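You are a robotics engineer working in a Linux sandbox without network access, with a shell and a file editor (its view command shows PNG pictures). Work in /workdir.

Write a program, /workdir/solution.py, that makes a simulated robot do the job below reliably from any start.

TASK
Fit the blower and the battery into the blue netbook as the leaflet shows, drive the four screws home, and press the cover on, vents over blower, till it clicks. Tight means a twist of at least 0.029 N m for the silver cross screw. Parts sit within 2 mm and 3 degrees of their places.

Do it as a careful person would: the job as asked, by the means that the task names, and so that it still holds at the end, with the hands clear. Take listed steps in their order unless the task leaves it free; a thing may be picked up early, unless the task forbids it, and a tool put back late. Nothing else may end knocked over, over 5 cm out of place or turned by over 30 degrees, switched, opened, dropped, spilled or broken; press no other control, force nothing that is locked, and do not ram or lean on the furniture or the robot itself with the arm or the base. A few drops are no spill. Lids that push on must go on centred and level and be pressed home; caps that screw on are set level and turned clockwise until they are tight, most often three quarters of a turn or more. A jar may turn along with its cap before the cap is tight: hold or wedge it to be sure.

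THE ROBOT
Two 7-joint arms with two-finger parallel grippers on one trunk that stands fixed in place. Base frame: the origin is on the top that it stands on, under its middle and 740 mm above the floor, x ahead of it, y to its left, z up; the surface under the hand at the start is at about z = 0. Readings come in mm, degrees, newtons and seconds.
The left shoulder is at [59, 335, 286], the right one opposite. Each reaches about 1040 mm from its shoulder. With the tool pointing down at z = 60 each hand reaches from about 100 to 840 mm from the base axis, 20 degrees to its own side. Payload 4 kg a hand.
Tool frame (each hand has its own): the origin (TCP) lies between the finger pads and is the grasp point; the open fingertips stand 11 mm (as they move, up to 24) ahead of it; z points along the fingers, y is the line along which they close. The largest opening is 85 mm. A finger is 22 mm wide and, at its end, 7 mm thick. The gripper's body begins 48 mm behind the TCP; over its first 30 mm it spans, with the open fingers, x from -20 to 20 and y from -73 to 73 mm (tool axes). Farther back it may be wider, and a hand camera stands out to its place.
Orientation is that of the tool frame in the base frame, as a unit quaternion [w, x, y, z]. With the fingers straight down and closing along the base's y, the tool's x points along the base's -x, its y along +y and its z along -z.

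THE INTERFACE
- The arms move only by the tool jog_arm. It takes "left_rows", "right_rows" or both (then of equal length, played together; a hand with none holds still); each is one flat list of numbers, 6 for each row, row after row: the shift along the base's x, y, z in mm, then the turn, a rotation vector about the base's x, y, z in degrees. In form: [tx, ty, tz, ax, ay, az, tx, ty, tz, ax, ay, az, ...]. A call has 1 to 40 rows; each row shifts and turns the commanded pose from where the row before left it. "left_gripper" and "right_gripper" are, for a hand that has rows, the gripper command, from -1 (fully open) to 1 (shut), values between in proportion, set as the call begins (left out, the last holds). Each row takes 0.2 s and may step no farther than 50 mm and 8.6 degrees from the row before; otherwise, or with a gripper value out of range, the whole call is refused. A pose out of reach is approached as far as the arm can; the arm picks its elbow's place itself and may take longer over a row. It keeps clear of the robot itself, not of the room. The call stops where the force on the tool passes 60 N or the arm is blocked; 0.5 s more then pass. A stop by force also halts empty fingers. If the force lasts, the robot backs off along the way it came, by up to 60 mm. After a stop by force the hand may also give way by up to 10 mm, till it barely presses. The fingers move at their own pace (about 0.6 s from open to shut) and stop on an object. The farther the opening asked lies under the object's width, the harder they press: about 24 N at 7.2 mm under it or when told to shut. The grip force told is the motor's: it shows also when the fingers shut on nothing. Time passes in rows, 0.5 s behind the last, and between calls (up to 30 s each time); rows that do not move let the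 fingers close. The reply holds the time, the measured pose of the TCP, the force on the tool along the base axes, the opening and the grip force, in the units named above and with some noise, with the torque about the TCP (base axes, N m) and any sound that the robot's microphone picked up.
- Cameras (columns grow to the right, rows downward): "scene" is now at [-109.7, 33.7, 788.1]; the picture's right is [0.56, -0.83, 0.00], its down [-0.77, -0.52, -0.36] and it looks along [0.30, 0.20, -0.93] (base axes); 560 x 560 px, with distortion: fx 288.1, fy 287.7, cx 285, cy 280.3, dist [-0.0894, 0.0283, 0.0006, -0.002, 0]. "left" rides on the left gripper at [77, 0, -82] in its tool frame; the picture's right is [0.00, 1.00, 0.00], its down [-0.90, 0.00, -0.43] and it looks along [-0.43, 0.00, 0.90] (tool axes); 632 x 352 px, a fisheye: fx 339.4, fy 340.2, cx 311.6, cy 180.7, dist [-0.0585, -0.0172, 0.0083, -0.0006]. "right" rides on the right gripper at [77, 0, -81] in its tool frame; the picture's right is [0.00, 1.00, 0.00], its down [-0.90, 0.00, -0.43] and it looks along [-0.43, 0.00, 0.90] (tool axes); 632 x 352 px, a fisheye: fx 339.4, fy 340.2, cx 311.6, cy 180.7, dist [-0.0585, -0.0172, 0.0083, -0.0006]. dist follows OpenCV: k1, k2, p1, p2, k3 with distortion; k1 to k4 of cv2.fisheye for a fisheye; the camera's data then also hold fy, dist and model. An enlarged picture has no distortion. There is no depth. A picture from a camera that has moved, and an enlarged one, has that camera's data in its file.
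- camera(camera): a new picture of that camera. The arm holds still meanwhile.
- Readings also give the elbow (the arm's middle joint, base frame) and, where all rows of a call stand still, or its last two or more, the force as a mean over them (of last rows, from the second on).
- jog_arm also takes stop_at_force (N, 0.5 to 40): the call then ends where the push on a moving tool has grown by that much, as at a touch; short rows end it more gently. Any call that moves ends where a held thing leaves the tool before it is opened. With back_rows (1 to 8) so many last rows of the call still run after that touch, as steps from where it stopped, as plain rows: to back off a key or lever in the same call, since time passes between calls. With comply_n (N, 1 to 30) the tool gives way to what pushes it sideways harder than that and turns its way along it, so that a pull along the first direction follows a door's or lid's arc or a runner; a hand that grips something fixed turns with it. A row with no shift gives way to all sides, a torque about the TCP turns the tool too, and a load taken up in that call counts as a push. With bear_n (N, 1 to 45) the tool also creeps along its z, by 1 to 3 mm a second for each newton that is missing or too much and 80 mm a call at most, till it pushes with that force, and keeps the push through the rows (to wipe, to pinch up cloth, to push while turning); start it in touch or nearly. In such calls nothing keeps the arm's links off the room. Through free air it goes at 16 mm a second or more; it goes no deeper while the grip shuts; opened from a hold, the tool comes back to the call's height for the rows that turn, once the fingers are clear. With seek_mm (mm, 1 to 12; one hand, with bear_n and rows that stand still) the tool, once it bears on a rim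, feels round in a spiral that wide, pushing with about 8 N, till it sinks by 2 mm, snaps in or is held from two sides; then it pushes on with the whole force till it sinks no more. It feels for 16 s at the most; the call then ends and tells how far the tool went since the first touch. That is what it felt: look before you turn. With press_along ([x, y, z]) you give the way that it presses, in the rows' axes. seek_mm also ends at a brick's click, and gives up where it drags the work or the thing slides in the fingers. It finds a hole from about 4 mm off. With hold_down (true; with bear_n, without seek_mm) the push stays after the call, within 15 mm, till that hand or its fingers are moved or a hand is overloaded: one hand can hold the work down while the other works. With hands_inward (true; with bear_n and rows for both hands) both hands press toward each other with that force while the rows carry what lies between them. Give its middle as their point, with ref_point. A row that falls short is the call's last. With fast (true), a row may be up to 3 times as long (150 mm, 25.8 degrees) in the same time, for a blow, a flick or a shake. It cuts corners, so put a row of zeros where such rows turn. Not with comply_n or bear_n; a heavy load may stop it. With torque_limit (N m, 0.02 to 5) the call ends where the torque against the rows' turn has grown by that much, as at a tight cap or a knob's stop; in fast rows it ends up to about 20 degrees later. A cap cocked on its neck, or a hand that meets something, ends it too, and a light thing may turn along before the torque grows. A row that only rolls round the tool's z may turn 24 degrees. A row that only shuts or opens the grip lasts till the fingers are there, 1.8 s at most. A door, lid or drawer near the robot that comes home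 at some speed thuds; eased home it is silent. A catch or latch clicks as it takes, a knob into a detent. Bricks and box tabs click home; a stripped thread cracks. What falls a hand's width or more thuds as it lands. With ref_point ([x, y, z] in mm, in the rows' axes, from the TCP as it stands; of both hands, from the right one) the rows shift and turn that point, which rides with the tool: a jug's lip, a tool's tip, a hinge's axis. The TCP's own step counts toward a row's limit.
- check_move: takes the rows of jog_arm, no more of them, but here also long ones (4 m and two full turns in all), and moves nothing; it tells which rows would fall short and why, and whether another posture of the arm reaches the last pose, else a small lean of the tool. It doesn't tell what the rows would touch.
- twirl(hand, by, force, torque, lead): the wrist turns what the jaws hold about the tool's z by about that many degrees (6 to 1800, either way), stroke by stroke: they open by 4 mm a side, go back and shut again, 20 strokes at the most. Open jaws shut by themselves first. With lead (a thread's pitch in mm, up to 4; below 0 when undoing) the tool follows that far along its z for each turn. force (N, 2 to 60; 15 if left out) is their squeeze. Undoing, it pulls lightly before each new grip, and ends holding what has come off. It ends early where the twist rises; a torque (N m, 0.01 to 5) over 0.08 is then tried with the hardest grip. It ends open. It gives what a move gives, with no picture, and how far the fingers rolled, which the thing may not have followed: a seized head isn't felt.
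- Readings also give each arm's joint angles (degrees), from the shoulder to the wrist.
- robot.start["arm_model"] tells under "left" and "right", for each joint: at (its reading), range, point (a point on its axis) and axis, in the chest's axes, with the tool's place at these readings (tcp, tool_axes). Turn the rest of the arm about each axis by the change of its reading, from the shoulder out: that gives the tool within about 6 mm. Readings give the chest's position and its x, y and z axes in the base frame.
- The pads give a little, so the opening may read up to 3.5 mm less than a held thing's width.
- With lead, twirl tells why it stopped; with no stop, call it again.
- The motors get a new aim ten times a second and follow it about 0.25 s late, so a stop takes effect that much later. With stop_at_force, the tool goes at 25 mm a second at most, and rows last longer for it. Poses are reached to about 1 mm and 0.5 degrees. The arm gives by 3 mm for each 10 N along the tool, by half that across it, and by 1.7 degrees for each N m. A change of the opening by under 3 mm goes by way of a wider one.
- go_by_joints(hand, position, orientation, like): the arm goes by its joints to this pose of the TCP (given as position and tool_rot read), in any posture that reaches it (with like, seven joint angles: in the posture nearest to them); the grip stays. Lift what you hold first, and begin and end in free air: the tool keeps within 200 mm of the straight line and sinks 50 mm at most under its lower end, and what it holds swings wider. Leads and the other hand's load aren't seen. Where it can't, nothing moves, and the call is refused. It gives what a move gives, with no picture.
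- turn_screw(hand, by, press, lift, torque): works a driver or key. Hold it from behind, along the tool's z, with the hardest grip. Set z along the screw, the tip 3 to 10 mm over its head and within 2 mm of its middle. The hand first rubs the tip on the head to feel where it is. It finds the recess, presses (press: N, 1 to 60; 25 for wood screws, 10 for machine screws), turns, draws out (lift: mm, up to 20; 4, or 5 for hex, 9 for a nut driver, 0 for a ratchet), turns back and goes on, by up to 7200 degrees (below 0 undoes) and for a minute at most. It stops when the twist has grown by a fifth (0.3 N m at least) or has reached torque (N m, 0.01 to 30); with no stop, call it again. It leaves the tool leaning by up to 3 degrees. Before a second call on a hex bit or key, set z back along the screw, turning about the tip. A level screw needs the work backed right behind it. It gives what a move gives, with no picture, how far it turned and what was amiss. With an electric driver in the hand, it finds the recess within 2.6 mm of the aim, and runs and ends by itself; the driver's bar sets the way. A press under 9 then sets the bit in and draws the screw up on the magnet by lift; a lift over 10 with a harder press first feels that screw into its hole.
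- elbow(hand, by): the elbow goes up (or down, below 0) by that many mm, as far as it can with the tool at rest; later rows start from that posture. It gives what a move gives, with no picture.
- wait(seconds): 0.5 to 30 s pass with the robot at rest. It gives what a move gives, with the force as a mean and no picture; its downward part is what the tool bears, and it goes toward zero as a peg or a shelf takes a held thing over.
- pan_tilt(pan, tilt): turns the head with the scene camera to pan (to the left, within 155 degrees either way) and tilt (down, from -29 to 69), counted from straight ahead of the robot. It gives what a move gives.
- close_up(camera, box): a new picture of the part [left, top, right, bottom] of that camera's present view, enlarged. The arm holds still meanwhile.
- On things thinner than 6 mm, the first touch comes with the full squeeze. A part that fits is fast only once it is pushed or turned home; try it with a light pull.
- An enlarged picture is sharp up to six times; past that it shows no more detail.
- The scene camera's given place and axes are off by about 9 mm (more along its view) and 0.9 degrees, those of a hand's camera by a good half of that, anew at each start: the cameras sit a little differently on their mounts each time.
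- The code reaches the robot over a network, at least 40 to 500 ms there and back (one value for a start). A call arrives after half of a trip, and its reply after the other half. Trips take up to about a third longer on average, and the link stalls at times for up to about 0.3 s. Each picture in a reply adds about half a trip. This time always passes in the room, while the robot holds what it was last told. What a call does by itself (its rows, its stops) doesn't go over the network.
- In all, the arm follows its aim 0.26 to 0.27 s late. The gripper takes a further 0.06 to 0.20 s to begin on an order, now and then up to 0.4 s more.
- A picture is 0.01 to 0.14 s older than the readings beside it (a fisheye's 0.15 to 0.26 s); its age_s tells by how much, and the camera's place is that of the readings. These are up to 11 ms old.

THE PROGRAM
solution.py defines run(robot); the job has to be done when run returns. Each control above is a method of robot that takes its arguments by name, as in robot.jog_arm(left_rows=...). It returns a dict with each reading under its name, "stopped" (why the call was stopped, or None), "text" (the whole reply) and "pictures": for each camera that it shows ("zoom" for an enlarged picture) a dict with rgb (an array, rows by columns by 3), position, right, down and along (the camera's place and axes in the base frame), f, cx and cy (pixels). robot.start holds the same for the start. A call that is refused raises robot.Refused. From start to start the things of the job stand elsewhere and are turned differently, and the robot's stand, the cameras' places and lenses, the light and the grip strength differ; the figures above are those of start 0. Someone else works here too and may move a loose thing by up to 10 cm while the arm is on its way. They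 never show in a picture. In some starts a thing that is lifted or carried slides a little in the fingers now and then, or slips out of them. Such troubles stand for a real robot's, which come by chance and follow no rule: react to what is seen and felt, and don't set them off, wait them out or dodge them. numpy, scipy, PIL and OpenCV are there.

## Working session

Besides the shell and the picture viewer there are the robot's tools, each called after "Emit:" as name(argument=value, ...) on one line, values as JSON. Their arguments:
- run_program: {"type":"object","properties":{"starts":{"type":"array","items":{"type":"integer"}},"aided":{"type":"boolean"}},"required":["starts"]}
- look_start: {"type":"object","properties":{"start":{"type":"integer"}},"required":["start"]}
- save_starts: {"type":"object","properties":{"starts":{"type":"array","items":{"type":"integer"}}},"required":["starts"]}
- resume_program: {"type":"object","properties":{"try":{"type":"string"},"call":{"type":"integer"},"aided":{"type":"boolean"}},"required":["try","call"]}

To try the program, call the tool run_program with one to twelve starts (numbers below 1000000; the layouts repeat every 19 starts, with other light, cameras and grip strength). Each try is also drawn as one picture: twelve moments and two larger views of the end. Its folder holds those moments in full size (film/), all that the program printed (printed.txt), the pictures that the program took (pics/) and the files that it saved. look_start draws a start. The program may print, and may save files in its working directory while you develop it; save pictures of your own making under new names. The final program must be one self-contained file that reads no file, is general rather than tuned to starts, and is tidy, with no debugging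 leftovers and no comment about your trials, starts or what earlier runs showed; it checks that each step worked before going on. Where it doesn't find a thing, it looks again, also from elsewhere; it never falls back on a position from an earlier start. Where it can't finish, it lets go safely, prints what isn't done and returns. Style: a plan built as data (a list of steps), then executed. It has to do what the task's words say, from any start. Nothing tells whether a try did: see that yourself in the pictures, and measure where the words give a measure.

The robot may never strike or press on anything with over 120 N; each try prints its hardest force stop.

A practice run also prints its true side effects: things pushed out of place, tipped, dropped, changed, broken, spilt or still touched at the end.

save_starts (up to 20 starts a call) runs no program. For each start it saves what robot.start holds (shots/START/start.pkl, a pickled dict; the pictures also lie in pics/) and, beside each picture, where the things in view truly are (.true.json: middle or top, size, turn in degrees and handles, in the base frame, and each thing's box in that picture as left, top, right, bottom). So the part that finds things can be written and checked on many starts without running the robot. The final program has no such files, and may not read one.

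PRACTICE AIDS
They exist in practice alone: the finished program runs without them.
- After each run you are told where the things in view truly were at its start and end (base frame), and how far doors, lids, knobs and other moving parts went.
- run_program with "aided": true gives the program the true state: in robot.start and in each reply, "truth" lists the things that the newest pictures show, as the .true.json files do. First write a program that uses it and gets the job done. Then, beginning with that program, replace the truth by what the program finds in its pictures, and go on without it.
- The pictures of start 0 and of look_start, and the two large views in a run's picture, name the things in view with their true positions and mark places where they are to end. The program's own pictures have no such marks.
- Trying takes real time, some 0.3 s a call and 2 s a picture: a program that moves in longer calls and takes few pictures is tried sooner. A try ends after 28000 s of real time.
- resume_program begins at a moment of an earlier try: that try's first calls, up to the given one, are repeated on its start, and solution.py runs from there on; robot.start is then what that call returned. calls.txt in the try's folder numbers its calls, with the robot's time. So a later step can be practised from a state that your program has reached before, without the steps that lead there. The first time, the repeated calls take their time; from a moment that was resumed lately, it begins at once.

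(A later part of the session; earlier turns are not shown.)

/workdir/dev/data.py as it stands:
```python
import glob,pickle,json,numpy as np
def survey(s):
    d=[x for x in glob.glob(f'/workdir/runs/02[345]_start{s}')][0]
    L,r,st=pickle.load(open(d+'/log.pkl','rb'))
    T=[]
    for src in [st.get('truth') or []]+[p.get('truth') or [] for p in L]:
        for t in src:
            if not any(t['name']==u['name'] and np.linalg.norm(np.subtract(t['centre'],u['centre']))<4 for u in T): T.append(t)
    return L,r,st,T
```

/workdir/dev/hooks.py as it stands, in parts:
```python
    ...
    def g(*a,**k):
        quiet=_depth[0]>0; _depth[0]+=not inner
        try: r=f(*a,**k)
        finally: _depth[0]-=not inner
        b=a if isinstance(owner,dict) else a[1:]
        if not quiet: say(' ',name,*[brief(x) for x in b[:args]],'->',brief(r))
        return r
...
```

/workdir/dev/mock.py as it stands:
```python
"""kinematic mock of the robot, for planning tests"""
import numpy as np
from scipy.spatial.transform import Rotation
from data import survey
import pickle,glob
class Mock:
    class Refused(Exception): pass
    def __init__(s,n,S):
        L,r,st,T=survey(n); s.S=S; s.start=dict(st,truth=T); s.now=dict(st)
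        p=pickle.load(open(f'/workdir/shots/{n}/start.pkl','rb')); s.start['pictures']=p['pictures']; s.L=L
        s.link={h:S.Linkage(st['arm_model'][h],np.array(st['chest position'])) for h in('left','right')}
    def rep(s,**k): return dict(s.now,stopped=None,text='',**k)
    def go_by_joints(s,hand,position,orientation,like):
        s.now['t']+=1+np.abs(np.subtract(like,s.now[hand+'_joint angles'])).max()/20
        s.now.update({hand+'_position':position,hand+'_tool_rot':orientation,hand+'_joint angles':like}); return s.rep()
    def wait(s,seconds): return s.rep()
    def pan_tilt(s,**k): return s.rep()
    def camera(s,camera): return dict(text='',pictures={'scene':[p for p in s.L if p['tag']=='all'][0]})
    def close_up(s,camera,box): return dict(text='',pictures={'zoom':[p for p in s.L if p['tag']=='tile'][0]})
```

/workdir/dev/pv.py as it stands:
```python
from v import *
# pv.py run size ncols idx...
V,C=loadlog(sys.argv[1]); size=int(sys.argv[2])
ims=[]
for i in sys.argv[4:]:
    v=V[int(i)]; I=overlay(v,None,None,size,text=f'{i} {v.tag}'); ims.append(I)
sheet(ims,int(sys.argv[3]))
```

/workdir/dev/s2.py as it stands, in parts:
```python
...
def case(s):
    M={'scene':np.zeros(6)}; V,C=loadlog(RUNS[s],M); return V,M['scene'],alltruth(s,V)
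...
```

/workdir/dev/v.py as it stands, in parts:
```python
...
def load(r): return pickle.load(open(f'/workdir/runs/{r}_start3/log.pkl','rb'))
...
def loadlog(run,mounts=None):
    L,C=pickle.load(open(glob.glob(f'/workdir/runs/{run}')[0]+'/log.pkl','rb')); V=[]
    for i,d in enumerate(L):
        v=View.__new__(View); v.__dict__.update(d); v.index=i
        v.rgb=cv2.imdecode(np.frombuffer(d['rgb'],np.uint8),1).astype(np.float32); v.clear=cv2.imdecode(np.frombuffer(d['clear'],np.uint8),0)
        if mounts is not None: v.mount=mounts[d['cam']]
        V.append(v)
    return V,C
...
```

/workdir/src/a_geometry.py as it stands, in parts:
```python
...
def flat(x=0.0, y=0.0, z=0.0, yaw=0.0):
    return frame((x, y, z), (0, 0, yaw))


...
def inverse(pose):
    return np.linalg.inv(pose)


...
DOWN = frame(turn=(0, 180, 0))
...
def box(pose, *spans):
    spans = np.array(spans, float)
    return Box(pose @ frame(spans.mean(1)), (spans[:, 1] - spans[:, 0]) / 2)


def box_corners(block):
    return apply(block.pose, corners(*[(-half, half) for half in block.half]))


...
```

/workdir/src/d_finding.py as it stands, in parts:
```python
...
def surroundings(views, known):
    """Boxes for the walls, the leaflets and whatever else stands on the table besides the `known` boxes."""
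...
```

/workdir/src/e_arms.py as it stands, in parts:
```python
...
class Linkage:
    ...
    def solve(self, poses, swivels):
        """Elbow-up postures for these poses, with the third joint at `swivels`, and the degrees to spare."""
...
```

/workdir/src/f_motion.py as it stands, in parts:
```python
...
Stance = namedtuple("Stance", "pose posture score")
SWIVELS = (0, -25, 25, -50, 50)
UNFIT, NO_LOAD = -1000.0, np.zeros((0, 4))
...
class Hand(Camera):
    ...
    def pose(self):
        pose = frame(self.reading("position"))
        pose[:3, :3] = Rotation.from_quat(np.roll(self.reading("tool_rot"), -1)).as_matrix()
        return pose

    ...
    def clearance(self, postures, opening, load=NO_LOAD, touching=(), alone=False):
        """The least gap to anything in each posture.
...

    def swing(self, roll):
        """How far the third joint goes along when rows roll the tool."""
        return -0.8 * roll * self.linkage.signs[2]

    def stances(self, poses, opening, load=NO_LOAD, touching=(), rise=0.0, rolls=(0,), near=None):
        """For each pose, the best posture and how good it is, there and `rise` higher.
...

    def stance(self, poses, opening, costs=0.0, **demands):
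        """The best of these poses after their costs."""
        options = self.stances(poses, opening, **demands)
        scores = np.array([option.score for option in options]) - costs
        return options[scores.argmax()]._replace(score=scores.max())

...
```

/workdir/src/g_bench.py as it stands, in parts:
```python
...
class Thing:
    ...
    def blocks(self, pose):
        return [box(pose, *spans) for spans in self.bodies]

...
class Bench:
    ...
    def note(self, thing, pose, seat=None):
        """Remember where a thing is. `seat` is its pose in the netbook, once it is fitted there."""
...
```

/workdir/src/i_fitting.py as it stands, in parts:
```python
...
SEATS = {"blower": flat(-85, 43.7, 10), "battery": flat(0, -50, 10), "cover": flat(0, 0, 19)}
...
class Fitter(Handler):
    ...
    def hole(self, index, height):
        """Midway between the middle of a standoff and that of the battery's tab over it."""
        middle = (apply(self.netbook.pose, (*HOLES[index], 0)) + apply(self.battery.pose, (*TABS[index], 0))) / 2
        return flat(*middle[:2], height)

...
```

```bash
cd /workdir/dev; cat > m2.py <<'EOF'
from v import *
import types
S=types.SimpleNamespace(Linkage=Linkage)
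from mock import Mock
from s2 import case
R=pickle.load(open('s2.pkl','rb'))
def bench(n):
    r=Mock(n,S); f=Fitter(r); V,mount,T=case(n); mount[:]=R[n]['mount']
    f.note(f.netbook,R[n]['blue netbook']); f.note(f.foot,R[n]['screwdriver foot']); f.note(f.cover,R[n]['blue netbook cover'])
    f.note(f.blower,f.netbook.pose@SEATS['blower'],SEATS['blower']);f.note(f.battery,f.netbook.pose@SEATS['battery'],SEATS['battery'])
    s=surroundings(V,[]); f.room['walls']=s['walls']; f.room['leaflets']=s['leaflets']
    return f
if __name__=='__main__':
  for n in range(19):
    f=bench(n); grip=inverse(f.driver.holds[0][1][0]); del f.room['screwdriver']
    out='%2d %s '%(n,f.netbook.pose[:2,3].round())
    for i in range(4):
        tip=f.hole(i,24)
        for h in f.hands.values():
            # vertical, gap for each yaw and swivel
            res=[]
            for sw in (0,):
                G=[]
                for yaw in range(0,360,15):
                    P=tip@flat(yaw=yaw)@inverse(grip); g=[]
                    for s in (-45,0,45):
                        q,sp=h.linkage.solve(P,s)
                        lim=np.minimum(q-h.linkage.limits[:,0],h.linkage.limits[:,1]-q)[0,:6].min()
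                        g.append(h.clearance(q,21,alone=True)[0] if sp[0]>-90 and lim>0.5 and q[0,3]>9 else -99)
                    G.append(g)
                G=np.array(G); w=lambda a:max(np.roll(a,-k)[:13].min() for k in range(24))
                res='%s %3.0f/%3.0f/%3.0f'%(h.side[0],w(G[:,1]),w(G.min(1)),G[:,1].min())
            out+=' '+res
        out+=' |'
    print(out,flush=True)
EOF
python3 m2.py
```

```text
 0 [285. 200.]  r  -9/ -9/-48 l -99/-99/-99 | r -46/-46/-64 l -46/-46/-64 | r -49/-49/-63 l -49/-49/-63 | r  -9/ -9/-53 l  -9/ -9/-53 |
 1 [285. 250.]  r  -9/ -9/-49 l -99/-99/-99 | r -47/-47/-64 l -47/-47/-64 | r -49/-49/-63 l -49/-49/-63 | r  -9/ -9/-53 l  -9/ -9/-53 |
 2 [235. 250.]  r -13/-13/-57 l -99/-99/-99 | r  28/ 28/-16 l -99/-99/-99 | r  79/ 51/ 34 l  79/ 79/ 49 | r  79/ 36/ 42 l  79/ 79/ 57 |
 3 [235.  50.]  r  76/ 32/ 31 l  79/ 79/ 46 | r  79/ 64/ 79 l  79/ 79/ 79 | r  79/ 79/ 79 l  79/ 79/ 79 | r  79/ 79/ 79 l  79/ 67/ 79 |
 4 [235. 350.]  r -99/-99/-99 l -99/-99/-99 | r -99/-99/-99 l -99/-99/-99 | r  32/ 32/-14 l -99/-99/-99 | r  13/ 13/-31 l -99/-99/-99 |
 5 [235. 150.]  r   5/  5/-40 l -99/-99/-99 | r  67/ 51/ 22 l  79/ 79/ 37 | r  79/ 72/ 79 l  79/ 79/ 79 | r  79/ 66/ 79 l  79/ 79/ 79 |
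 6 [235. 300.]  r -99/-99/-99 l -99/-99/-99 | r  30/ 30/-15 l -99/-99/-99 | r  50/ 50/  5 l -99/-99/-99 | r  48/ 26/  2 l -99/-99/-99 |
 7 [285. 300.]  r -99/-99/-99 l -99/-99/-99 | r -99/-99/-99 l  79/ 79/ 49 | r  79/ 78/ 50 l  79/ 79/ 65 | r  79/ 55/ 38 l  79/ 79/ 53 |
 8 [285. 300.]  r -99/-99/-99 l -99/-99/-99 | r -99/-99/-99 l  79/ 79/ 49 | r  79/ 78/ 50 l  79/ 79/ 65 | r  79/ 55/ 38 l  79/ 79/ 53 |
 9 [285.   0.]  r  -8/ -8/-51 l  -8/ -8/-51 | r -48/-48/-63 l -48/-48/-63 | r -48/-48/-63 l -48/-48/-63 | r  -8/ -8/-51 l  -8/ -8/-51 |
10 [285. 200.]  r  -9/ -9/-48 l -99/-99/-99 | r -47/-47/-64 l -47/-47/-64 | r -50/-50/-63 l -50/-50/-63 | r -10/-10/-54 l -10/-10/-54 |
11 [235. 200.]  r -14/-14/-58 l -99/-99/-99 | r  42/ 42/ -3 l -99/-99/-99 | r  79/ 56/ 70 l  79/ 79/ 79 | r  79/ 58/ 79 l  79/ 79/ 79 |
12 [285. 200.]  r  -9/ -9/-48 l -99/-99/-99 | r -47/-47/-64 l -47/-47/-64 | r -49/-49/-63 l -49/-49/-63 | r  -9/ -9/-53 l  -9/ -9/-53 |
13 [235. -50.]  r  79/ 67/ 79 l  79/ 79/ 79 | r  79/ 79/ 79 l  79/ 79/ 79 | r  79/ 79/ 79 l  79/ 64/ 79 | r  79/ 79/ 46 l  76/ 32/ 31 |
14 [285. 200.]  r  -9/ -9/-48 l -99/-99/-99 | r -47/-47/-64 l -47/-47/-64 | r -50/-50/-63 l -51/-51/-63 | r -11/-11/-55 l -11/-11/-55 |
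15 [235. 450.]  r -99/-99/-99 l  79/ 79/ 79 | r -99/-99/-99 l  79/ 79/ 77 | r -99/-99/-99 l -99/-99/-99 | r -15/-15/-58 l -99/-99/-99 |
16 [235. 350.]  r -99/-99/-99 l -99/-99/-99 | r -99/-99/-99 l -99/-99/-99 | r  32/ 32/-14 l -99/-99/-99 | r  14/ 14/-31 l -99/-99/-99 |
17 [285. 250.]  r  -9/ -9/-49 l -99/-99/-99 | r -47/-47/-64 l -47/-47/-64 | r -49/-49/-63 l -49/-49/-63 | r  -9/ -9/-52 l  -9/ -9/-52 |
18 [235. 350.]  r -99/-99/-99 l -99/-99/-99 | r -99/-99/-99 l -99/-99/-99 | r  32/ 32/-14 l -99/-99/-99 | r  14/ 14/-31 l -99/-99/-99 |
```

```bash
cd /workdir/dev; python3 - <<'EOF'
s=open('m2.py').read()
s=s.replace("s=surroundings(V,[]);","known=[b for t in f.things.values() for b in f.room.get(t.name,())]+[box(f.netbook.pose,(-165,165),(-115,115),(0,3))]+f.blower.blocks(R[n]['netbook blower'])+f.battery.blocks(R[n]['flat netbook battery']); s=surroundings(V,known);")
s=s.replace("out='%2d %s '%(n,f.netbook.pose[:2,3].round())","out='%2d %s '%(n,f.netbook.pose[:2,3].round())+str([int(box_corners(b)[:,0].min()) for b in f.room['leaflets']+f.room['walls'][:1]])")
open('m2.py','w').write(s)
EOF
python3 m2.py; cat ../start0/pics/*.true.json 2>/dev/null | head -5; ls ../runs/030_start0; cat ../runs/030_start0/printed.txt | head
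```

```text
 0 [285. 200.] [449, 353, 718] r  36/ 36/ -9 l -99/-99/-99 | r  79/ 79/ 42 l  79/ 79/ 57 | r  79/ 79/ 79 l  79/ 79/ 79 | r  79/ 73/ 79 l  79/ 79/ 79 |
 1 [285. 250.] [419, 353, 720] r  36/ 36/ -9 l -99/-99/-99 | r  78/ 78/ 33 l  79/ 79/ 48 | r  79/ 79/ 74 l  79/ 79/ 79 | r  79/ 59/ 72 l  79/ 79/ 79 |
 2 [235. 250.] [361, 303, 670] r -13/-13/-57 l -99/-99/-99 | r  28/ 28/-16 l -99/-99/-99 | r  79/ 51/ 34 l  79/ 79/ 49 | r  79/ 36/ 42 l  79/ 79/ 57 |
 3 [235.  50.] [362, 303, 670] r  76/ 32/ 31 l  79/ 79/ 46 | r  79/ 64/ 79 l  79/ 79/ 79 | r  79/ 79/ 79 l  79/ 79/ 79 | r  79/ 79/ 79 l  79/ 67/ 79 |
 4 [235. 350.] [398, 303, 670] r -99/-99/-99 l -99/-99/-99 | r -99/-99/-99 l -99/-99/-99 | r  32/ 32/-14 l -99/-99/-99 | r  13/ 13/-31 l -99/-99/-99 |
 5 [235. 150.] [389, 303, 670] r   5/  5/-40 l -99/-99/-99 | r  67/ 51/ 22 l  79/ 79/ 37 | r  79/ 72/ 79 l  79/ 79/ 79 | r  79/ 66/ 79 l  79/ 79/ 79 |
 6 [235. 300.] [382, 303, 670] r -99/-99/-99 l -99/-99/-99 | r  30/ 30/-15 l -99/-99/-99 | r  50/ 50/  5 l -99/-99/-99 | r  48/ 26/  2 l -99/-99/-99 |
 7 [285. 300.] [407, 353, 720] r -99/-99/-99 l -99/-99/-99 | r -99/-99/-99 l  79/ 79/ 49 | r  79/ 78/ 50 l  79/ 79/ 65 | r  79/ 55/ 38 l  79/ 79/ 53 |
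 8 [285. 300.] [404, 353, 720] r -99/-99/-99 l -99/-99/-99 | r -99/-99/-99 l  79/ 79/ 49 | r  79/ 78/ 50 l  79/ 79/ 65 | r  79/ 55/ 38 l  79/ 79/ 53 |
 9 [285.   0.] [403, 353, 720] r  79/ 68/ 79 l  79/ 79/ 79 | r  79/ 79/ 79 l  79/ 79/ 79 | r  79/ 79/ 79 l  79/ 79/ 79 | r  79/ 79/ 79 l  79/ 68/ 79 |
10 [285. 200.] [438, 353, 718] r  36/ 36/ -9 l -99/-99/-99 | r  79/ 79/ 43 l  79/ 79/ 58 | r  79/ 79/ 79 l  79/ 79/ 79 | r  79/ 73/ 79 l  79/ 79/ 79 |
11 [235. 200.] [340, 303, 670] r -14/-14/-58 l -99/-99/-99 | r  42/ 42/ -3 l -99/-99/-99 | r  79/ 56/ 70 l  79/ 79/ 79 | r  79/ 58/ 79 l  79/ 79/ 79 |
12 [285. 200.] [401, 353, 720] r  36/ 36/ -9 l -99/-99/-99 | r  79/ 79/ 42 l  79/ 79/ 57 | r  79/ 79/ 79 l  79/ 79/ 79 | r  79/ 73/ 79 l  79/ 79/ 79 |
13 [235. -50.] [369, 303, 670] r  79/ 67/ 79 l  79/ 79/ 79 | r  79/ 79/ 79 l  79/ 79/ 79 | r  79/ 79/ 79 l  79/ 64/ 79 | r  79/ 79/ 46 l  76/ 32/ 31 |
14 [285. 200.] [413, 353, 718] r  36/ 36/ -9 l -99/-99/-99 | r  79/ 79/ 42 l  79/ 79/ 57 | r  79/ 79/ 79 l  79/ 79/ 79 | r  79/ 73/ 79 l  79/ 79/ 79 |
15 [235. 450.] [377, 301, 670] r -99/-99/-99 l  79/ 79/ 79 | r -99/-99/-99 l  79/ 79/ 77 | r -99/-99/-99 l -99/-99/-99 | r -15/-15/-58 l -99/-99/-99 |
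16 [235. 350.] [374, 303, 670] r -99/-99/-99 l -99/-99/-99 | r -99/-99/-99 l -99/-99/-99 | r  32/ 32/-14 l -99/-99/-99 | r  14/ 14/-31 l -99/-99/-99 |
17 [285. 250.] [402, 353, 720] r  36/ 36/ -9 l -99/-99/-99 | r  78/ 78/ 33 l  79/ 79/ 47 | r  79/ 79/ 74 l  79/ 79/ 79 | r  79/ 59/ 72 l  79/ 79/ 79 |
18 [235. 350.] [360, 303, 670] r -99/-99/-99 l -99/-99/-99 | r -99/-99/-99 l -99/-99/-99 | r  32/ 32/-14 l -99/-99/-99 | r  14/ 14/-31 l -99/-99/-99 |
calls.txt
film
film.png
log.pkl
pics
printed.txt
solution.py
states.pkl
trace.txt
Traceback (most recent call last):
  File "solution.py", line 1771, in run
    try: _run(robot)
         ~~~~^^^^^^^
  File "solution.py", line 1670, in run
    step.action(*step.arguments)
```

```bash
cd /workdir/dev; python3 pv.py 031_start0 700 2 2 3; python3 -c "
from v import *
V,C=loadlog('031_start0')
for v in V: print(v.tag,v.rgb.shape,v.f,v.radius)
import types
from mock import Mock
r=Mock(0,types.SimpleNamespace(Linkage=Linkage)); L=r.link['left']; print(L.upper,L.fore,L.hand,L.shoulder)
"
```

```text
7:look<view_of<locate (632, 632, 3) 1489.0 54.900000000000006
7:look<confirm<take (632, 632, 3) 1929.8 39.900000000000006
7:look<check_driver<drive_screw (632, 632, 3) 485.6 75
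7:look<check_driver<drive_screw (632, 632, 3) 487.4 75
420.81993186136754 314.34050696186 309.500027799725 [ 60.1 330.1 285.8]
```

View /tmp/a.png

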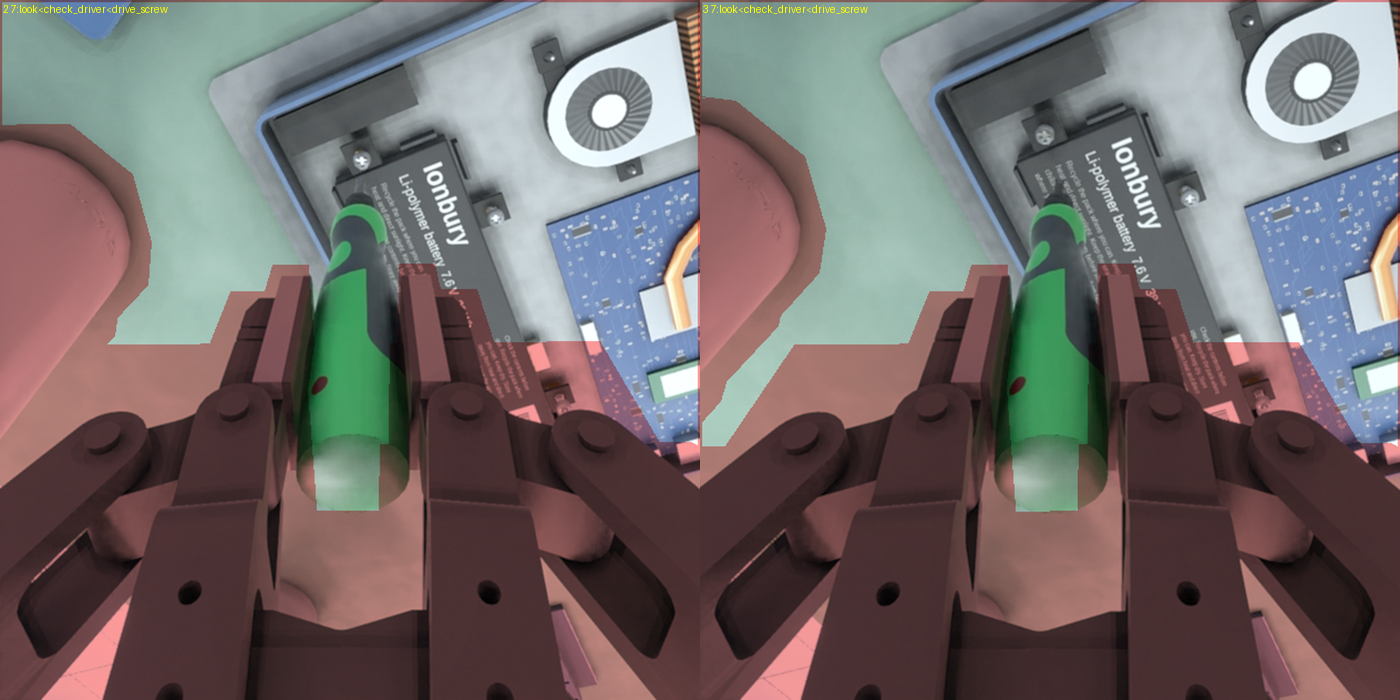

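```bash
cd /workdir; cat runs/019_start3/printed.txt | cut -c1-250 | head -30; tail -25 runs/019_start3/solution.py | cut -c1-220; cat runs/020_start3/printed.txt | cut -c1-250 | head -40; tail -22 runs/020_start3/solution.py | cut -c1-220
```

```text
   S [215.9, 110.3, 125.3] [([217.0, 111.0, 16.0], 135.0, 0, [10.0, 23.0]), ([216.0, 110.0, 83.0], 129.0, 1, [19.0, 148.0])]
turn 0.03 8 [217.3, 110.5, 125.5] -66.6 ['turned: 0.0', 'stopped: the twist has grown']
   S [217.3, 110.5, 125.5] [([217.0, 111.0, 16.0], 125.0, 0, [10.0, 22.0]), ([217.0, 110.0, 83.0], 123.0, 0, [19.0, 148.0])]
turn 0.03 8 [217.2, 110.7, 125.5] -72.4 ['turned: 0.0', 'stopped: the twist has grown']
   S [217.2, 110.7, 125.5] [([217.0, 111.0, 16.0], 120.0, 0, [10.0, 22.0]), ([217.0, 110.0, 83.0], 115.0, 0, [19.0, 148.0])]
turn 0.04 8 [216.9, 110.5, 125.5] -78.0 ['turned: 0.0', 'stopped: the twist has grown']
   S [216.9, 110.5, 125.5] [([217.0, 111.0, 16.0], 112.0, 0, [10.0, 22.0]), ([216.0, 110.0, 83.0], 108.0, 0, [19.0, 148.0])]
turn 0.05 8 [216.5, 110.9, 125.4] -84.2 ['turned: 0.0', 'stopped: the twist has grown']
   S [216.5, 110.9, 125.4] [([217.0, 111.0, 16.0], 105.0, 0, [10.0, 22.0]), ([216.0, 111.0, 83.0], 100.0, 1, [19.0, 148.0])]
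turn 0.06 16 [216.9, 111.1, 125.4] 63.6 ['turned: 0.0', 'stopped: the twist has grown']
   S [216.9, 111.1, 125.4] [([217.0, 111.0, 16.0], 95.0, 0, [10.0, 22.0]), ([217.0, 111.0, 83.0], -87.0, 1, [19.0, 148.0])]
turn 0.08 9 [217.2, 110.1, 125.5] 54.7 ['turned: 0.0', 'stopped: the twist has grown']
   S [217.2, 110.1, 125.5] [([217.0, 111.0, 16.0], 84.0, 0, [10.0, 22.0]), ([218.0, 110.0, 83.0], -98.0, 1, [19.0, 148.0])]
turn 0.1 8 [216.6, 111.2, 125.5] 45.5 ['turned: 0.0', 'stopped: the twist has grown']
   S [216.6, 111.2, 125.5] [([217.0, 111.0, 16.0], 76.0, 0, [10.0, 22.0]), ([217.0, 111.0, 83.0], -109.0, 0, [19.0, 148.0])]
turn 0.13 8 [215.8, 111.4, 125.7] 40.2 ['turned: 0.0', 'stopped: the twist has grown']
   S [215.8, 111.4, 125.7] [([217.0, 111.0, 16.0], 68.0, 0, [10.0, 22.0]), ([217.0, 111.0, 83.0], -115.0, 0, [19.0, 148.0])]
turn 0.16 8 [216.3, 111.3, 125.7] 32.8 ['turned: 0.0', 'stopped: the twist has grown']
   S [216.3, 111.3, 125.7] [([217.0, 111.0, 16.0], 57.0, 0, [10.0, 22.0]), ([217.0, 111.0, 83.0], -125.0, 0, [19.0, 148.0])]
turn 0.2 8 [215.7, 110.2, 125.5] 23.8 ['turned: 0.0', 'stopped: the twist has grown']
   S [215.7, 110.2, 125.5] [([217.0, 111.0, 16.0], 48.0, 0, [10.0, 22.0]), ([217.0, 110.0, 83.0], -135.0, 1, [19.0, 148.0])]
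turn 0.3 8 [215.8, 110.9, 125.4] 15.3 ['turned: 4.0', 'stopped: the twist has grown']
   S [215.8, 110.9, 125.4] [([217.0, 111.0, 16.0], 37.0, 0, [10.0, 22.0]), ([217.0, 111.0, 83.0], -145.0, 0, [19.0, 148.0])]
    print('touch',r[h+'_position'],r[h+'_contact_force'],r[h+'_torque'],[x[:60] for x in extra(r)])
def bear(b,h,F,n=10,**k):
    r=b.do('jog_arm',**{h+'_rows':[0]*6*n},bear_n=F,**k)
    print('bear',F,r[h+'_position'],r[h+'_contact_force'],r[h+'_torque'],r[h+'_opening'],extra(r))
def views(b,h,P,vs,z,tag):
    for yaw,pitch,d in vs:
        if lookat(b,h,P,d,down(yaw,pitch)):
            b.do('wait',seconds=0.5); zoom(b,h,z,tag)
def tr(b,*names):
    for t in b.truth:
        if any(n in t['name'] for n in names): print('  T',t['name'],t['centre'],t['yaw'],t['tilt'],t['foot_top_z'])
AM={'left': {'at': [22.71, 27.47, -19.52, 80.21, 9.23, 73.88, 137.22], 'range': [[-175.0, 175.0], [-126.0, 126.0], [-175.0, 175.0], [2.0, 145.0], [-175.0, 175.0], [-117.0, 117.0], [-175.0, 175.0]], 'point': [[60.0, 330.0
CH=[-0.2, -0.1, 285.9]
def run(robot):
    b=B(robot); b.K={h:Kin(AM[h],np.array(CH)) for h in('left','right')}
    def sc():
        zoom(b,h,6,'turn',(312,160)); print('   S',b.r[h+'_position'],[(t['centre'],t['yaw'],t['tilt'],t['foot_top_z']) for t in b.truth if 'cross screw' in t['name'] and t['centre'][1]>-60])
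    h='right'
    b.do('wait',seconds=0.5); sc()
    for T in (0.03,0.03,0.04,0.05,0.06,0.08,0.1,0.13,0.16,0.2,0.3):
          t=b.r['t']
          r=b.do('turn_screw',hand=h,by=200,press=10 if T<0.1 else 20,lift=4,torque=T)
          print('turn',T,round(r['t']-t),r[h+'_position'],r[h+'_joint angles'][6],extra(r)[1:])
          sc()
    b.save()
[0.0, -0.02, -0.01] [0.0, 0.2, 0.7] [(16.0, 134.0), (83.0, 128.0)]
bear 10 [216.0, 110.5, 125.2] [-0.4, -2.3, 7.7] [-0.19, 0.01, -0.03] 21.3 ['stops so far: 1, the hardest at 60 N']
[216.1, 110.1, 125.2] -67.5 [-0.21, 0.04, 0.01] [-1.4, -1.5, 9.9] [(16.0, 134.0), (83.0, 127.0)] []
[215.9, 110.6, 125.3] -68.1 [-0.18, 0.07, 0.03] [-1.2, -1.1, 10.3] [(16.0, 134.0), (83.0, 126.0)] []
[216.2, 110.6, 125.3] -68.9 [-0.19, 0.1, 0.01] [-0.4, -2.1, 8.5] [(16.0, 133.0), (83.0, 125.0)] []
[216.3, 110.4, 125.3] -69.6 [-0.22, 0.1, 0.02] [-1.0, -1.7, 10.5] [(16.0, 132.0), (83.0, 124.0)] []
[216.3, 110.3, 125.3] -70.5 [-0.04, -0.03, -0.01] [0.5, -0.4, 8.3] [(16.0, 131.0), (83.0, 123.0)] []
[216.0, 110.4, 125.3] -71.3 [-0.15, -0.02, 0.0] [-0.3, -1.2, 8.1] [(16.0, 130.0), (83.0, 122.0)] []
[216.0, 110.8, 125.3] -72.3 [-0.15, 0.08, 0.04] [-0.4, -1.4, 10.5] [(16.0, 129.0), (83.0, 121.0)] []
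[216.1, 110.8, 125.3] -73.1 [-0.17, 0.06, -0.01] [-0.1, -2.3, 11.0] [(16.0, 128.0), (83.0, 120.0)] []
[216.1, 110.6, 125.3] -73.9 [0.03, 0.02, 0.03] [-1.1, -0.3, 8.0] [(16.0, 127.0), (83.0, 119.0)] []
[216.2, 110.3, 125.3] -74.7 [-0.06, 0.07, 0.03] [-1.3, -1.3, 7.8] [(16.0, 126.0), (83.0, 118.0)] []
[216.4, 110.2, 125.3] -75.2 [-0.07, 0.06, 0.03] [-1.2, -0.8, 7.9] [(16.0, 126.0), (83.0, 117.0)] []
[216.3, 110.7, 125.3] -76.1 [-0.16, 0.06, 0.04] [-0.5, -2.0, 7.7] [(16.0, 124.0), (83.0, 116.0)] []
[216.3, 110.5, 125.3] -77.2 [-0.16, 0.08, 0.01] [-0.1, -0.7, 8.5] [(16.0, 123.0), (83.0, 115.0)] []
[216.4, 110.4, 125.3] -77.8 [-0.02, 0.06, 0.05] [-0.9, 0.0, 8.9] [(16.0, 123.0), (83.0, 114.0)] []
[216.6, 110.2, 125.3] -85.6 [-0.08, 0.02, 0.02] [-0.3, -0.4, 9.6] [(16.0, 113.0), (83.0, 104.0)] []
[216.4, 110.7, 125.3] -94.8 [-0.08, -0.01, 0.06] [0.3, -1.1, 8.9] [(16.0, 102.0), (83.0, 94.0)] []
[215.8, 110.4, 125.3] -102.8 [-0.01, 0.0, 0.1] [-0.4, -1.2, 10.0] [(16.0, 93.0), (83.0, 85.0)] []
[216.5, 110.5, 125.5] -110.6 [-0.06, 0.03, 0.13] [-0.7, -0.7, 7.2] [(16.0, 83.0), (83.0, 74.0)] []
[216.4, 111.0, 125.5] -118.4 [-0.1, 0.05, 0.18] [-0.6, -1.0, 7.3] [(16.0, 73.0), (83.0, 65.0)] []
[216.3, 110.9, 125.5] -127.5 [-0.1, 0.07, 0.16] [-0.9, -0.2, 9.9] [(16.0, 63.0), (83.0, 55.0)] []
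[216.7, 110.8, 125.5] -135.3 [-0.1, 0.0, 0.27] [-1.1, -0.9, 8.6] [(16.0, 53.0), (83.0, 45.0)] []
[216.4, 110.9, 125.5] -143.3 [-0.05, -0.07, 0.37] [0.6, -0.6, 8.4] [(16.0, 44.0), (83.0, 35.0)] []
[216.5, 111.6, 125.4] -151.3 [-0.07, 0.01, 0.27] [-0.7, -0.5, 7.2] [(16.0, 34.0), (83.0, 25.0)] []
[216.4, 111.3, 125.4] -159.9 [-0.05, -0.11, 0.43] [2.2, 0.2, 7.0] [(16.0, 24.0), (83.0, 16.0)] []
[216.2, 111.5, 125.4] -163.4 [-0.06, -0.06, 0.6] [0.1, -1.4, 7.5] [(16.0, 15.0), (83.0, 6.0)] []
[217.0, 111.5, 125.4] -166.6 [-0.07, -0.03, 0.39] [-0.4, -0.4, 9.6] [(16.0, 5.0), (83.0, -4.0)] []
[217.1, 111.9, 125.3] -170.2 [-0.04, 0.02, 0.4] [0.2, 0.6, 6.8] [(16.0, -4.0), (83.0, -13.0)] []
[216.9, 111.6, 125.3] -174.2 [-0.04, -0.08, 0.37] [0.2, -0.6, 7.2] [(16.0, -14.0), (83.0, -23.0)] []
[217.2, 111.7, 125.3] -175.0 [0.03, 0.02, 0.35] [-0.8, -1.1, 7.4] [(16.0, -23.0), (83.0, -32.0)] []
[217.6, 112.2, 125.3] -174.5 [-0.09, 0.0, 0.46] [-0.6, -0.6, 11.1] [(16.0, -31.0), (83.0, -39.0)] []
[217.2, 111.7, 125.4] -175.4 [0.01, -0.08, 0.44] [1.6, 0.0, 8.9] [(16.0, -33.0), (83.0, -42.0)] []
[217.6, 111.6, 125.4] -174.7 [-0.02, -0.08, 0.67] [-0.2, -0.2, 10.1] [(16.0, -33.0), (83.0, -42.0)] []
[217.6, 111.6, 125.4] -174.8 [-0.01, -0.08, 0.59] [0.4, -0.8, 10.8] [(16.0, -33.0), (83.0, -42.0)] []
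[217.6, 111.6, 125.4] -174.9 [-0.04, -0.06, 0.57] [0.2, 0.0, 10.3] [(16.0, -33.0), (83.0, -42.0)] []
    print('bear',F,r[h+'_position'],r[h+'_contact_force'],r[h+'_torque'],r[h+'_opening'],extra(r))
def views(b,h,P,vs,z,tag):
    for yaw,pitch,d in vs:
        if lookat(b,h,P,d,down(yaw,pitch)):
            b.do('wait',seconds=0.5); zoom(b,h,z,tag)
def tr(b,*names):
    for t in b.truth:
        if any(n in t['name'] for n in names): print('  T',t['name'],t['centre'],t['yaw'],t['tilt'],t['foot_top_z'])
AM={'left': {'at': [22.71, 27.47, -19.52, 80.21, 9.23, 73.88, 137.22], 'range': [[-175.0, 175.0], [-126.0, 126.0], [-175.0, 175.0], [2.0, 145.0], [-175.0, 175.0], [-117.0, 117.0], [-175.0, 175.0]], 'point': [[60.0, 330.0
CH=[-0.2, -0.1, 285.9]
def run(robot):
    b=B(robot); b.K={h:Kin(AM[h],np.array(CH)) for h in('left','right')}
    def sc():
        zoom(b,h,6,'turn',(312,160)); return [(t['centre'][2],t['yaw']) for t in b.truth if 'cross screw' in t['name'] and t['centre'][1]>-60]
    h='right'
    r=b.do('wait',seconds=3); print(r['right_torque'],r['right_contact_force'],sc())
    bear(b,h,10)
    for i in range(34):
        a=-1 if i<14 else -10
        r=b.do('jog_arm',right_rows=[0,0,0,0,0,a/2]*2+[0]*6*10)
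        print(r['right_position'],r['right_joint angles'][6],r['right_torque'],r['right_contact_force'],sc(),extra(r)[1:])
    b.save()
```

```bash
cd /workdir; python3 - <<'EOF'
import re
p='src/f_motion.py'; s=open(p).read()
a=s.index("    def swing(self, roll):"); b=s.index("    def stance(self, poses")
s=s[:a]+'''    def stances(self, poses, opening, load=NO_LOAD, touching=(), rise=0.0, stroke=0, near=None):
        """For each pose, the best posture and how good it is, there and `rise` higher.

        The tool must be able to roll on by `stroke`; the elbow swings to either side in such strokes.
        """
        poses = np.reshape(poses, (-1, 4, 4))
        best = [Stance(pose, None, UNFIT) for pose in poses]
        trials = [(lift, 0, 0) for lift in {0.0, rise}]
        trials += [(0, roll, swing) for roll, swing in zip(np.linspace(0, stroke, 7), (40, -40, 40, -40, 40, -40, 0)) if stroke]
        for swivel in SWIVELS[:1] if stroke else SWIVELS:
            postures, spare = self.linkage.solve(poses, swivel)
            alive = np.flatnonzero([room > 2 and stance.score < 30 for room, stance in zip(spare, best)])
            gap = np.full(len(poses), 25.0)
            for lift, roll, swing in trials:
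                if len(alive):
                    tried, room = self.linkage.solve(flat(z=lift) @ poses[alive] @ flat(yaw=roll), swivel + swing)
                    if not swing:
                        wrapped = np.abs(postures[alive, 6] - roll * self.linkage.handed - tried[:, 6]) > 120
                        spare[alive] = np.minimum(spare[alive], room - 99 * wrapped)
                    gap[alive] = np.minimum(gap[alive], self.clearance(tried, opening, load, touching, True))
                    alive = alive[(spare[alive] > 2) & (gap[alive] > -3)]
            way = np.abs(postures - (self.posture if near is None else near)).max(1)
            scores = gap + 2 * np.minimum(gap - 6, 0) + np.minimum(spare, 12) - 0.08 * abs(swivel) - 0.02 * way
            for i in alive:
                if scores[i] > best[i].score:
                    best[i] = Stance(poses[i], postures[i], scores[i])
        return best

'''+s[b:]
open(p,'w').write(s)
EOF
cd dev; python3 -c "
from v import *
import types
from mock import Mock
r=Mock(0,types.SimpleNamespace(Linkage=Linkage))
for h,L in r.link.items():
    print(L.signs,L.tool.round(2))
    P=flat(400,0,100)@DOWN
    print(L.solve([P,P@flat(yaw=20)],0)[0])
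"
```

```text
[-1.  1.  1.  1.  1.  1.  1.] [[-1. -0.  0.]
 [ 0. -1. -0.]
 [ 0. -0.  1.]]
[[ 44.16  35.88   0.    97.84  -0.    46.28 135.84]
 [ 44.16  35.88   0.    97.84  -0.    46.28 155.84]]
[ 1.  1. -1.  1. -1.  1. -1.] [[-1. -0.  0.]
 [ 0. -1. -0.]
 [ 0. -0.  1.]]
[[ 44.14  35.86   0.    97.87  -0.    46.27 135.85]
 [ 44.14  35.86   0.    97.87  -0.    46.27 115.85]]
```

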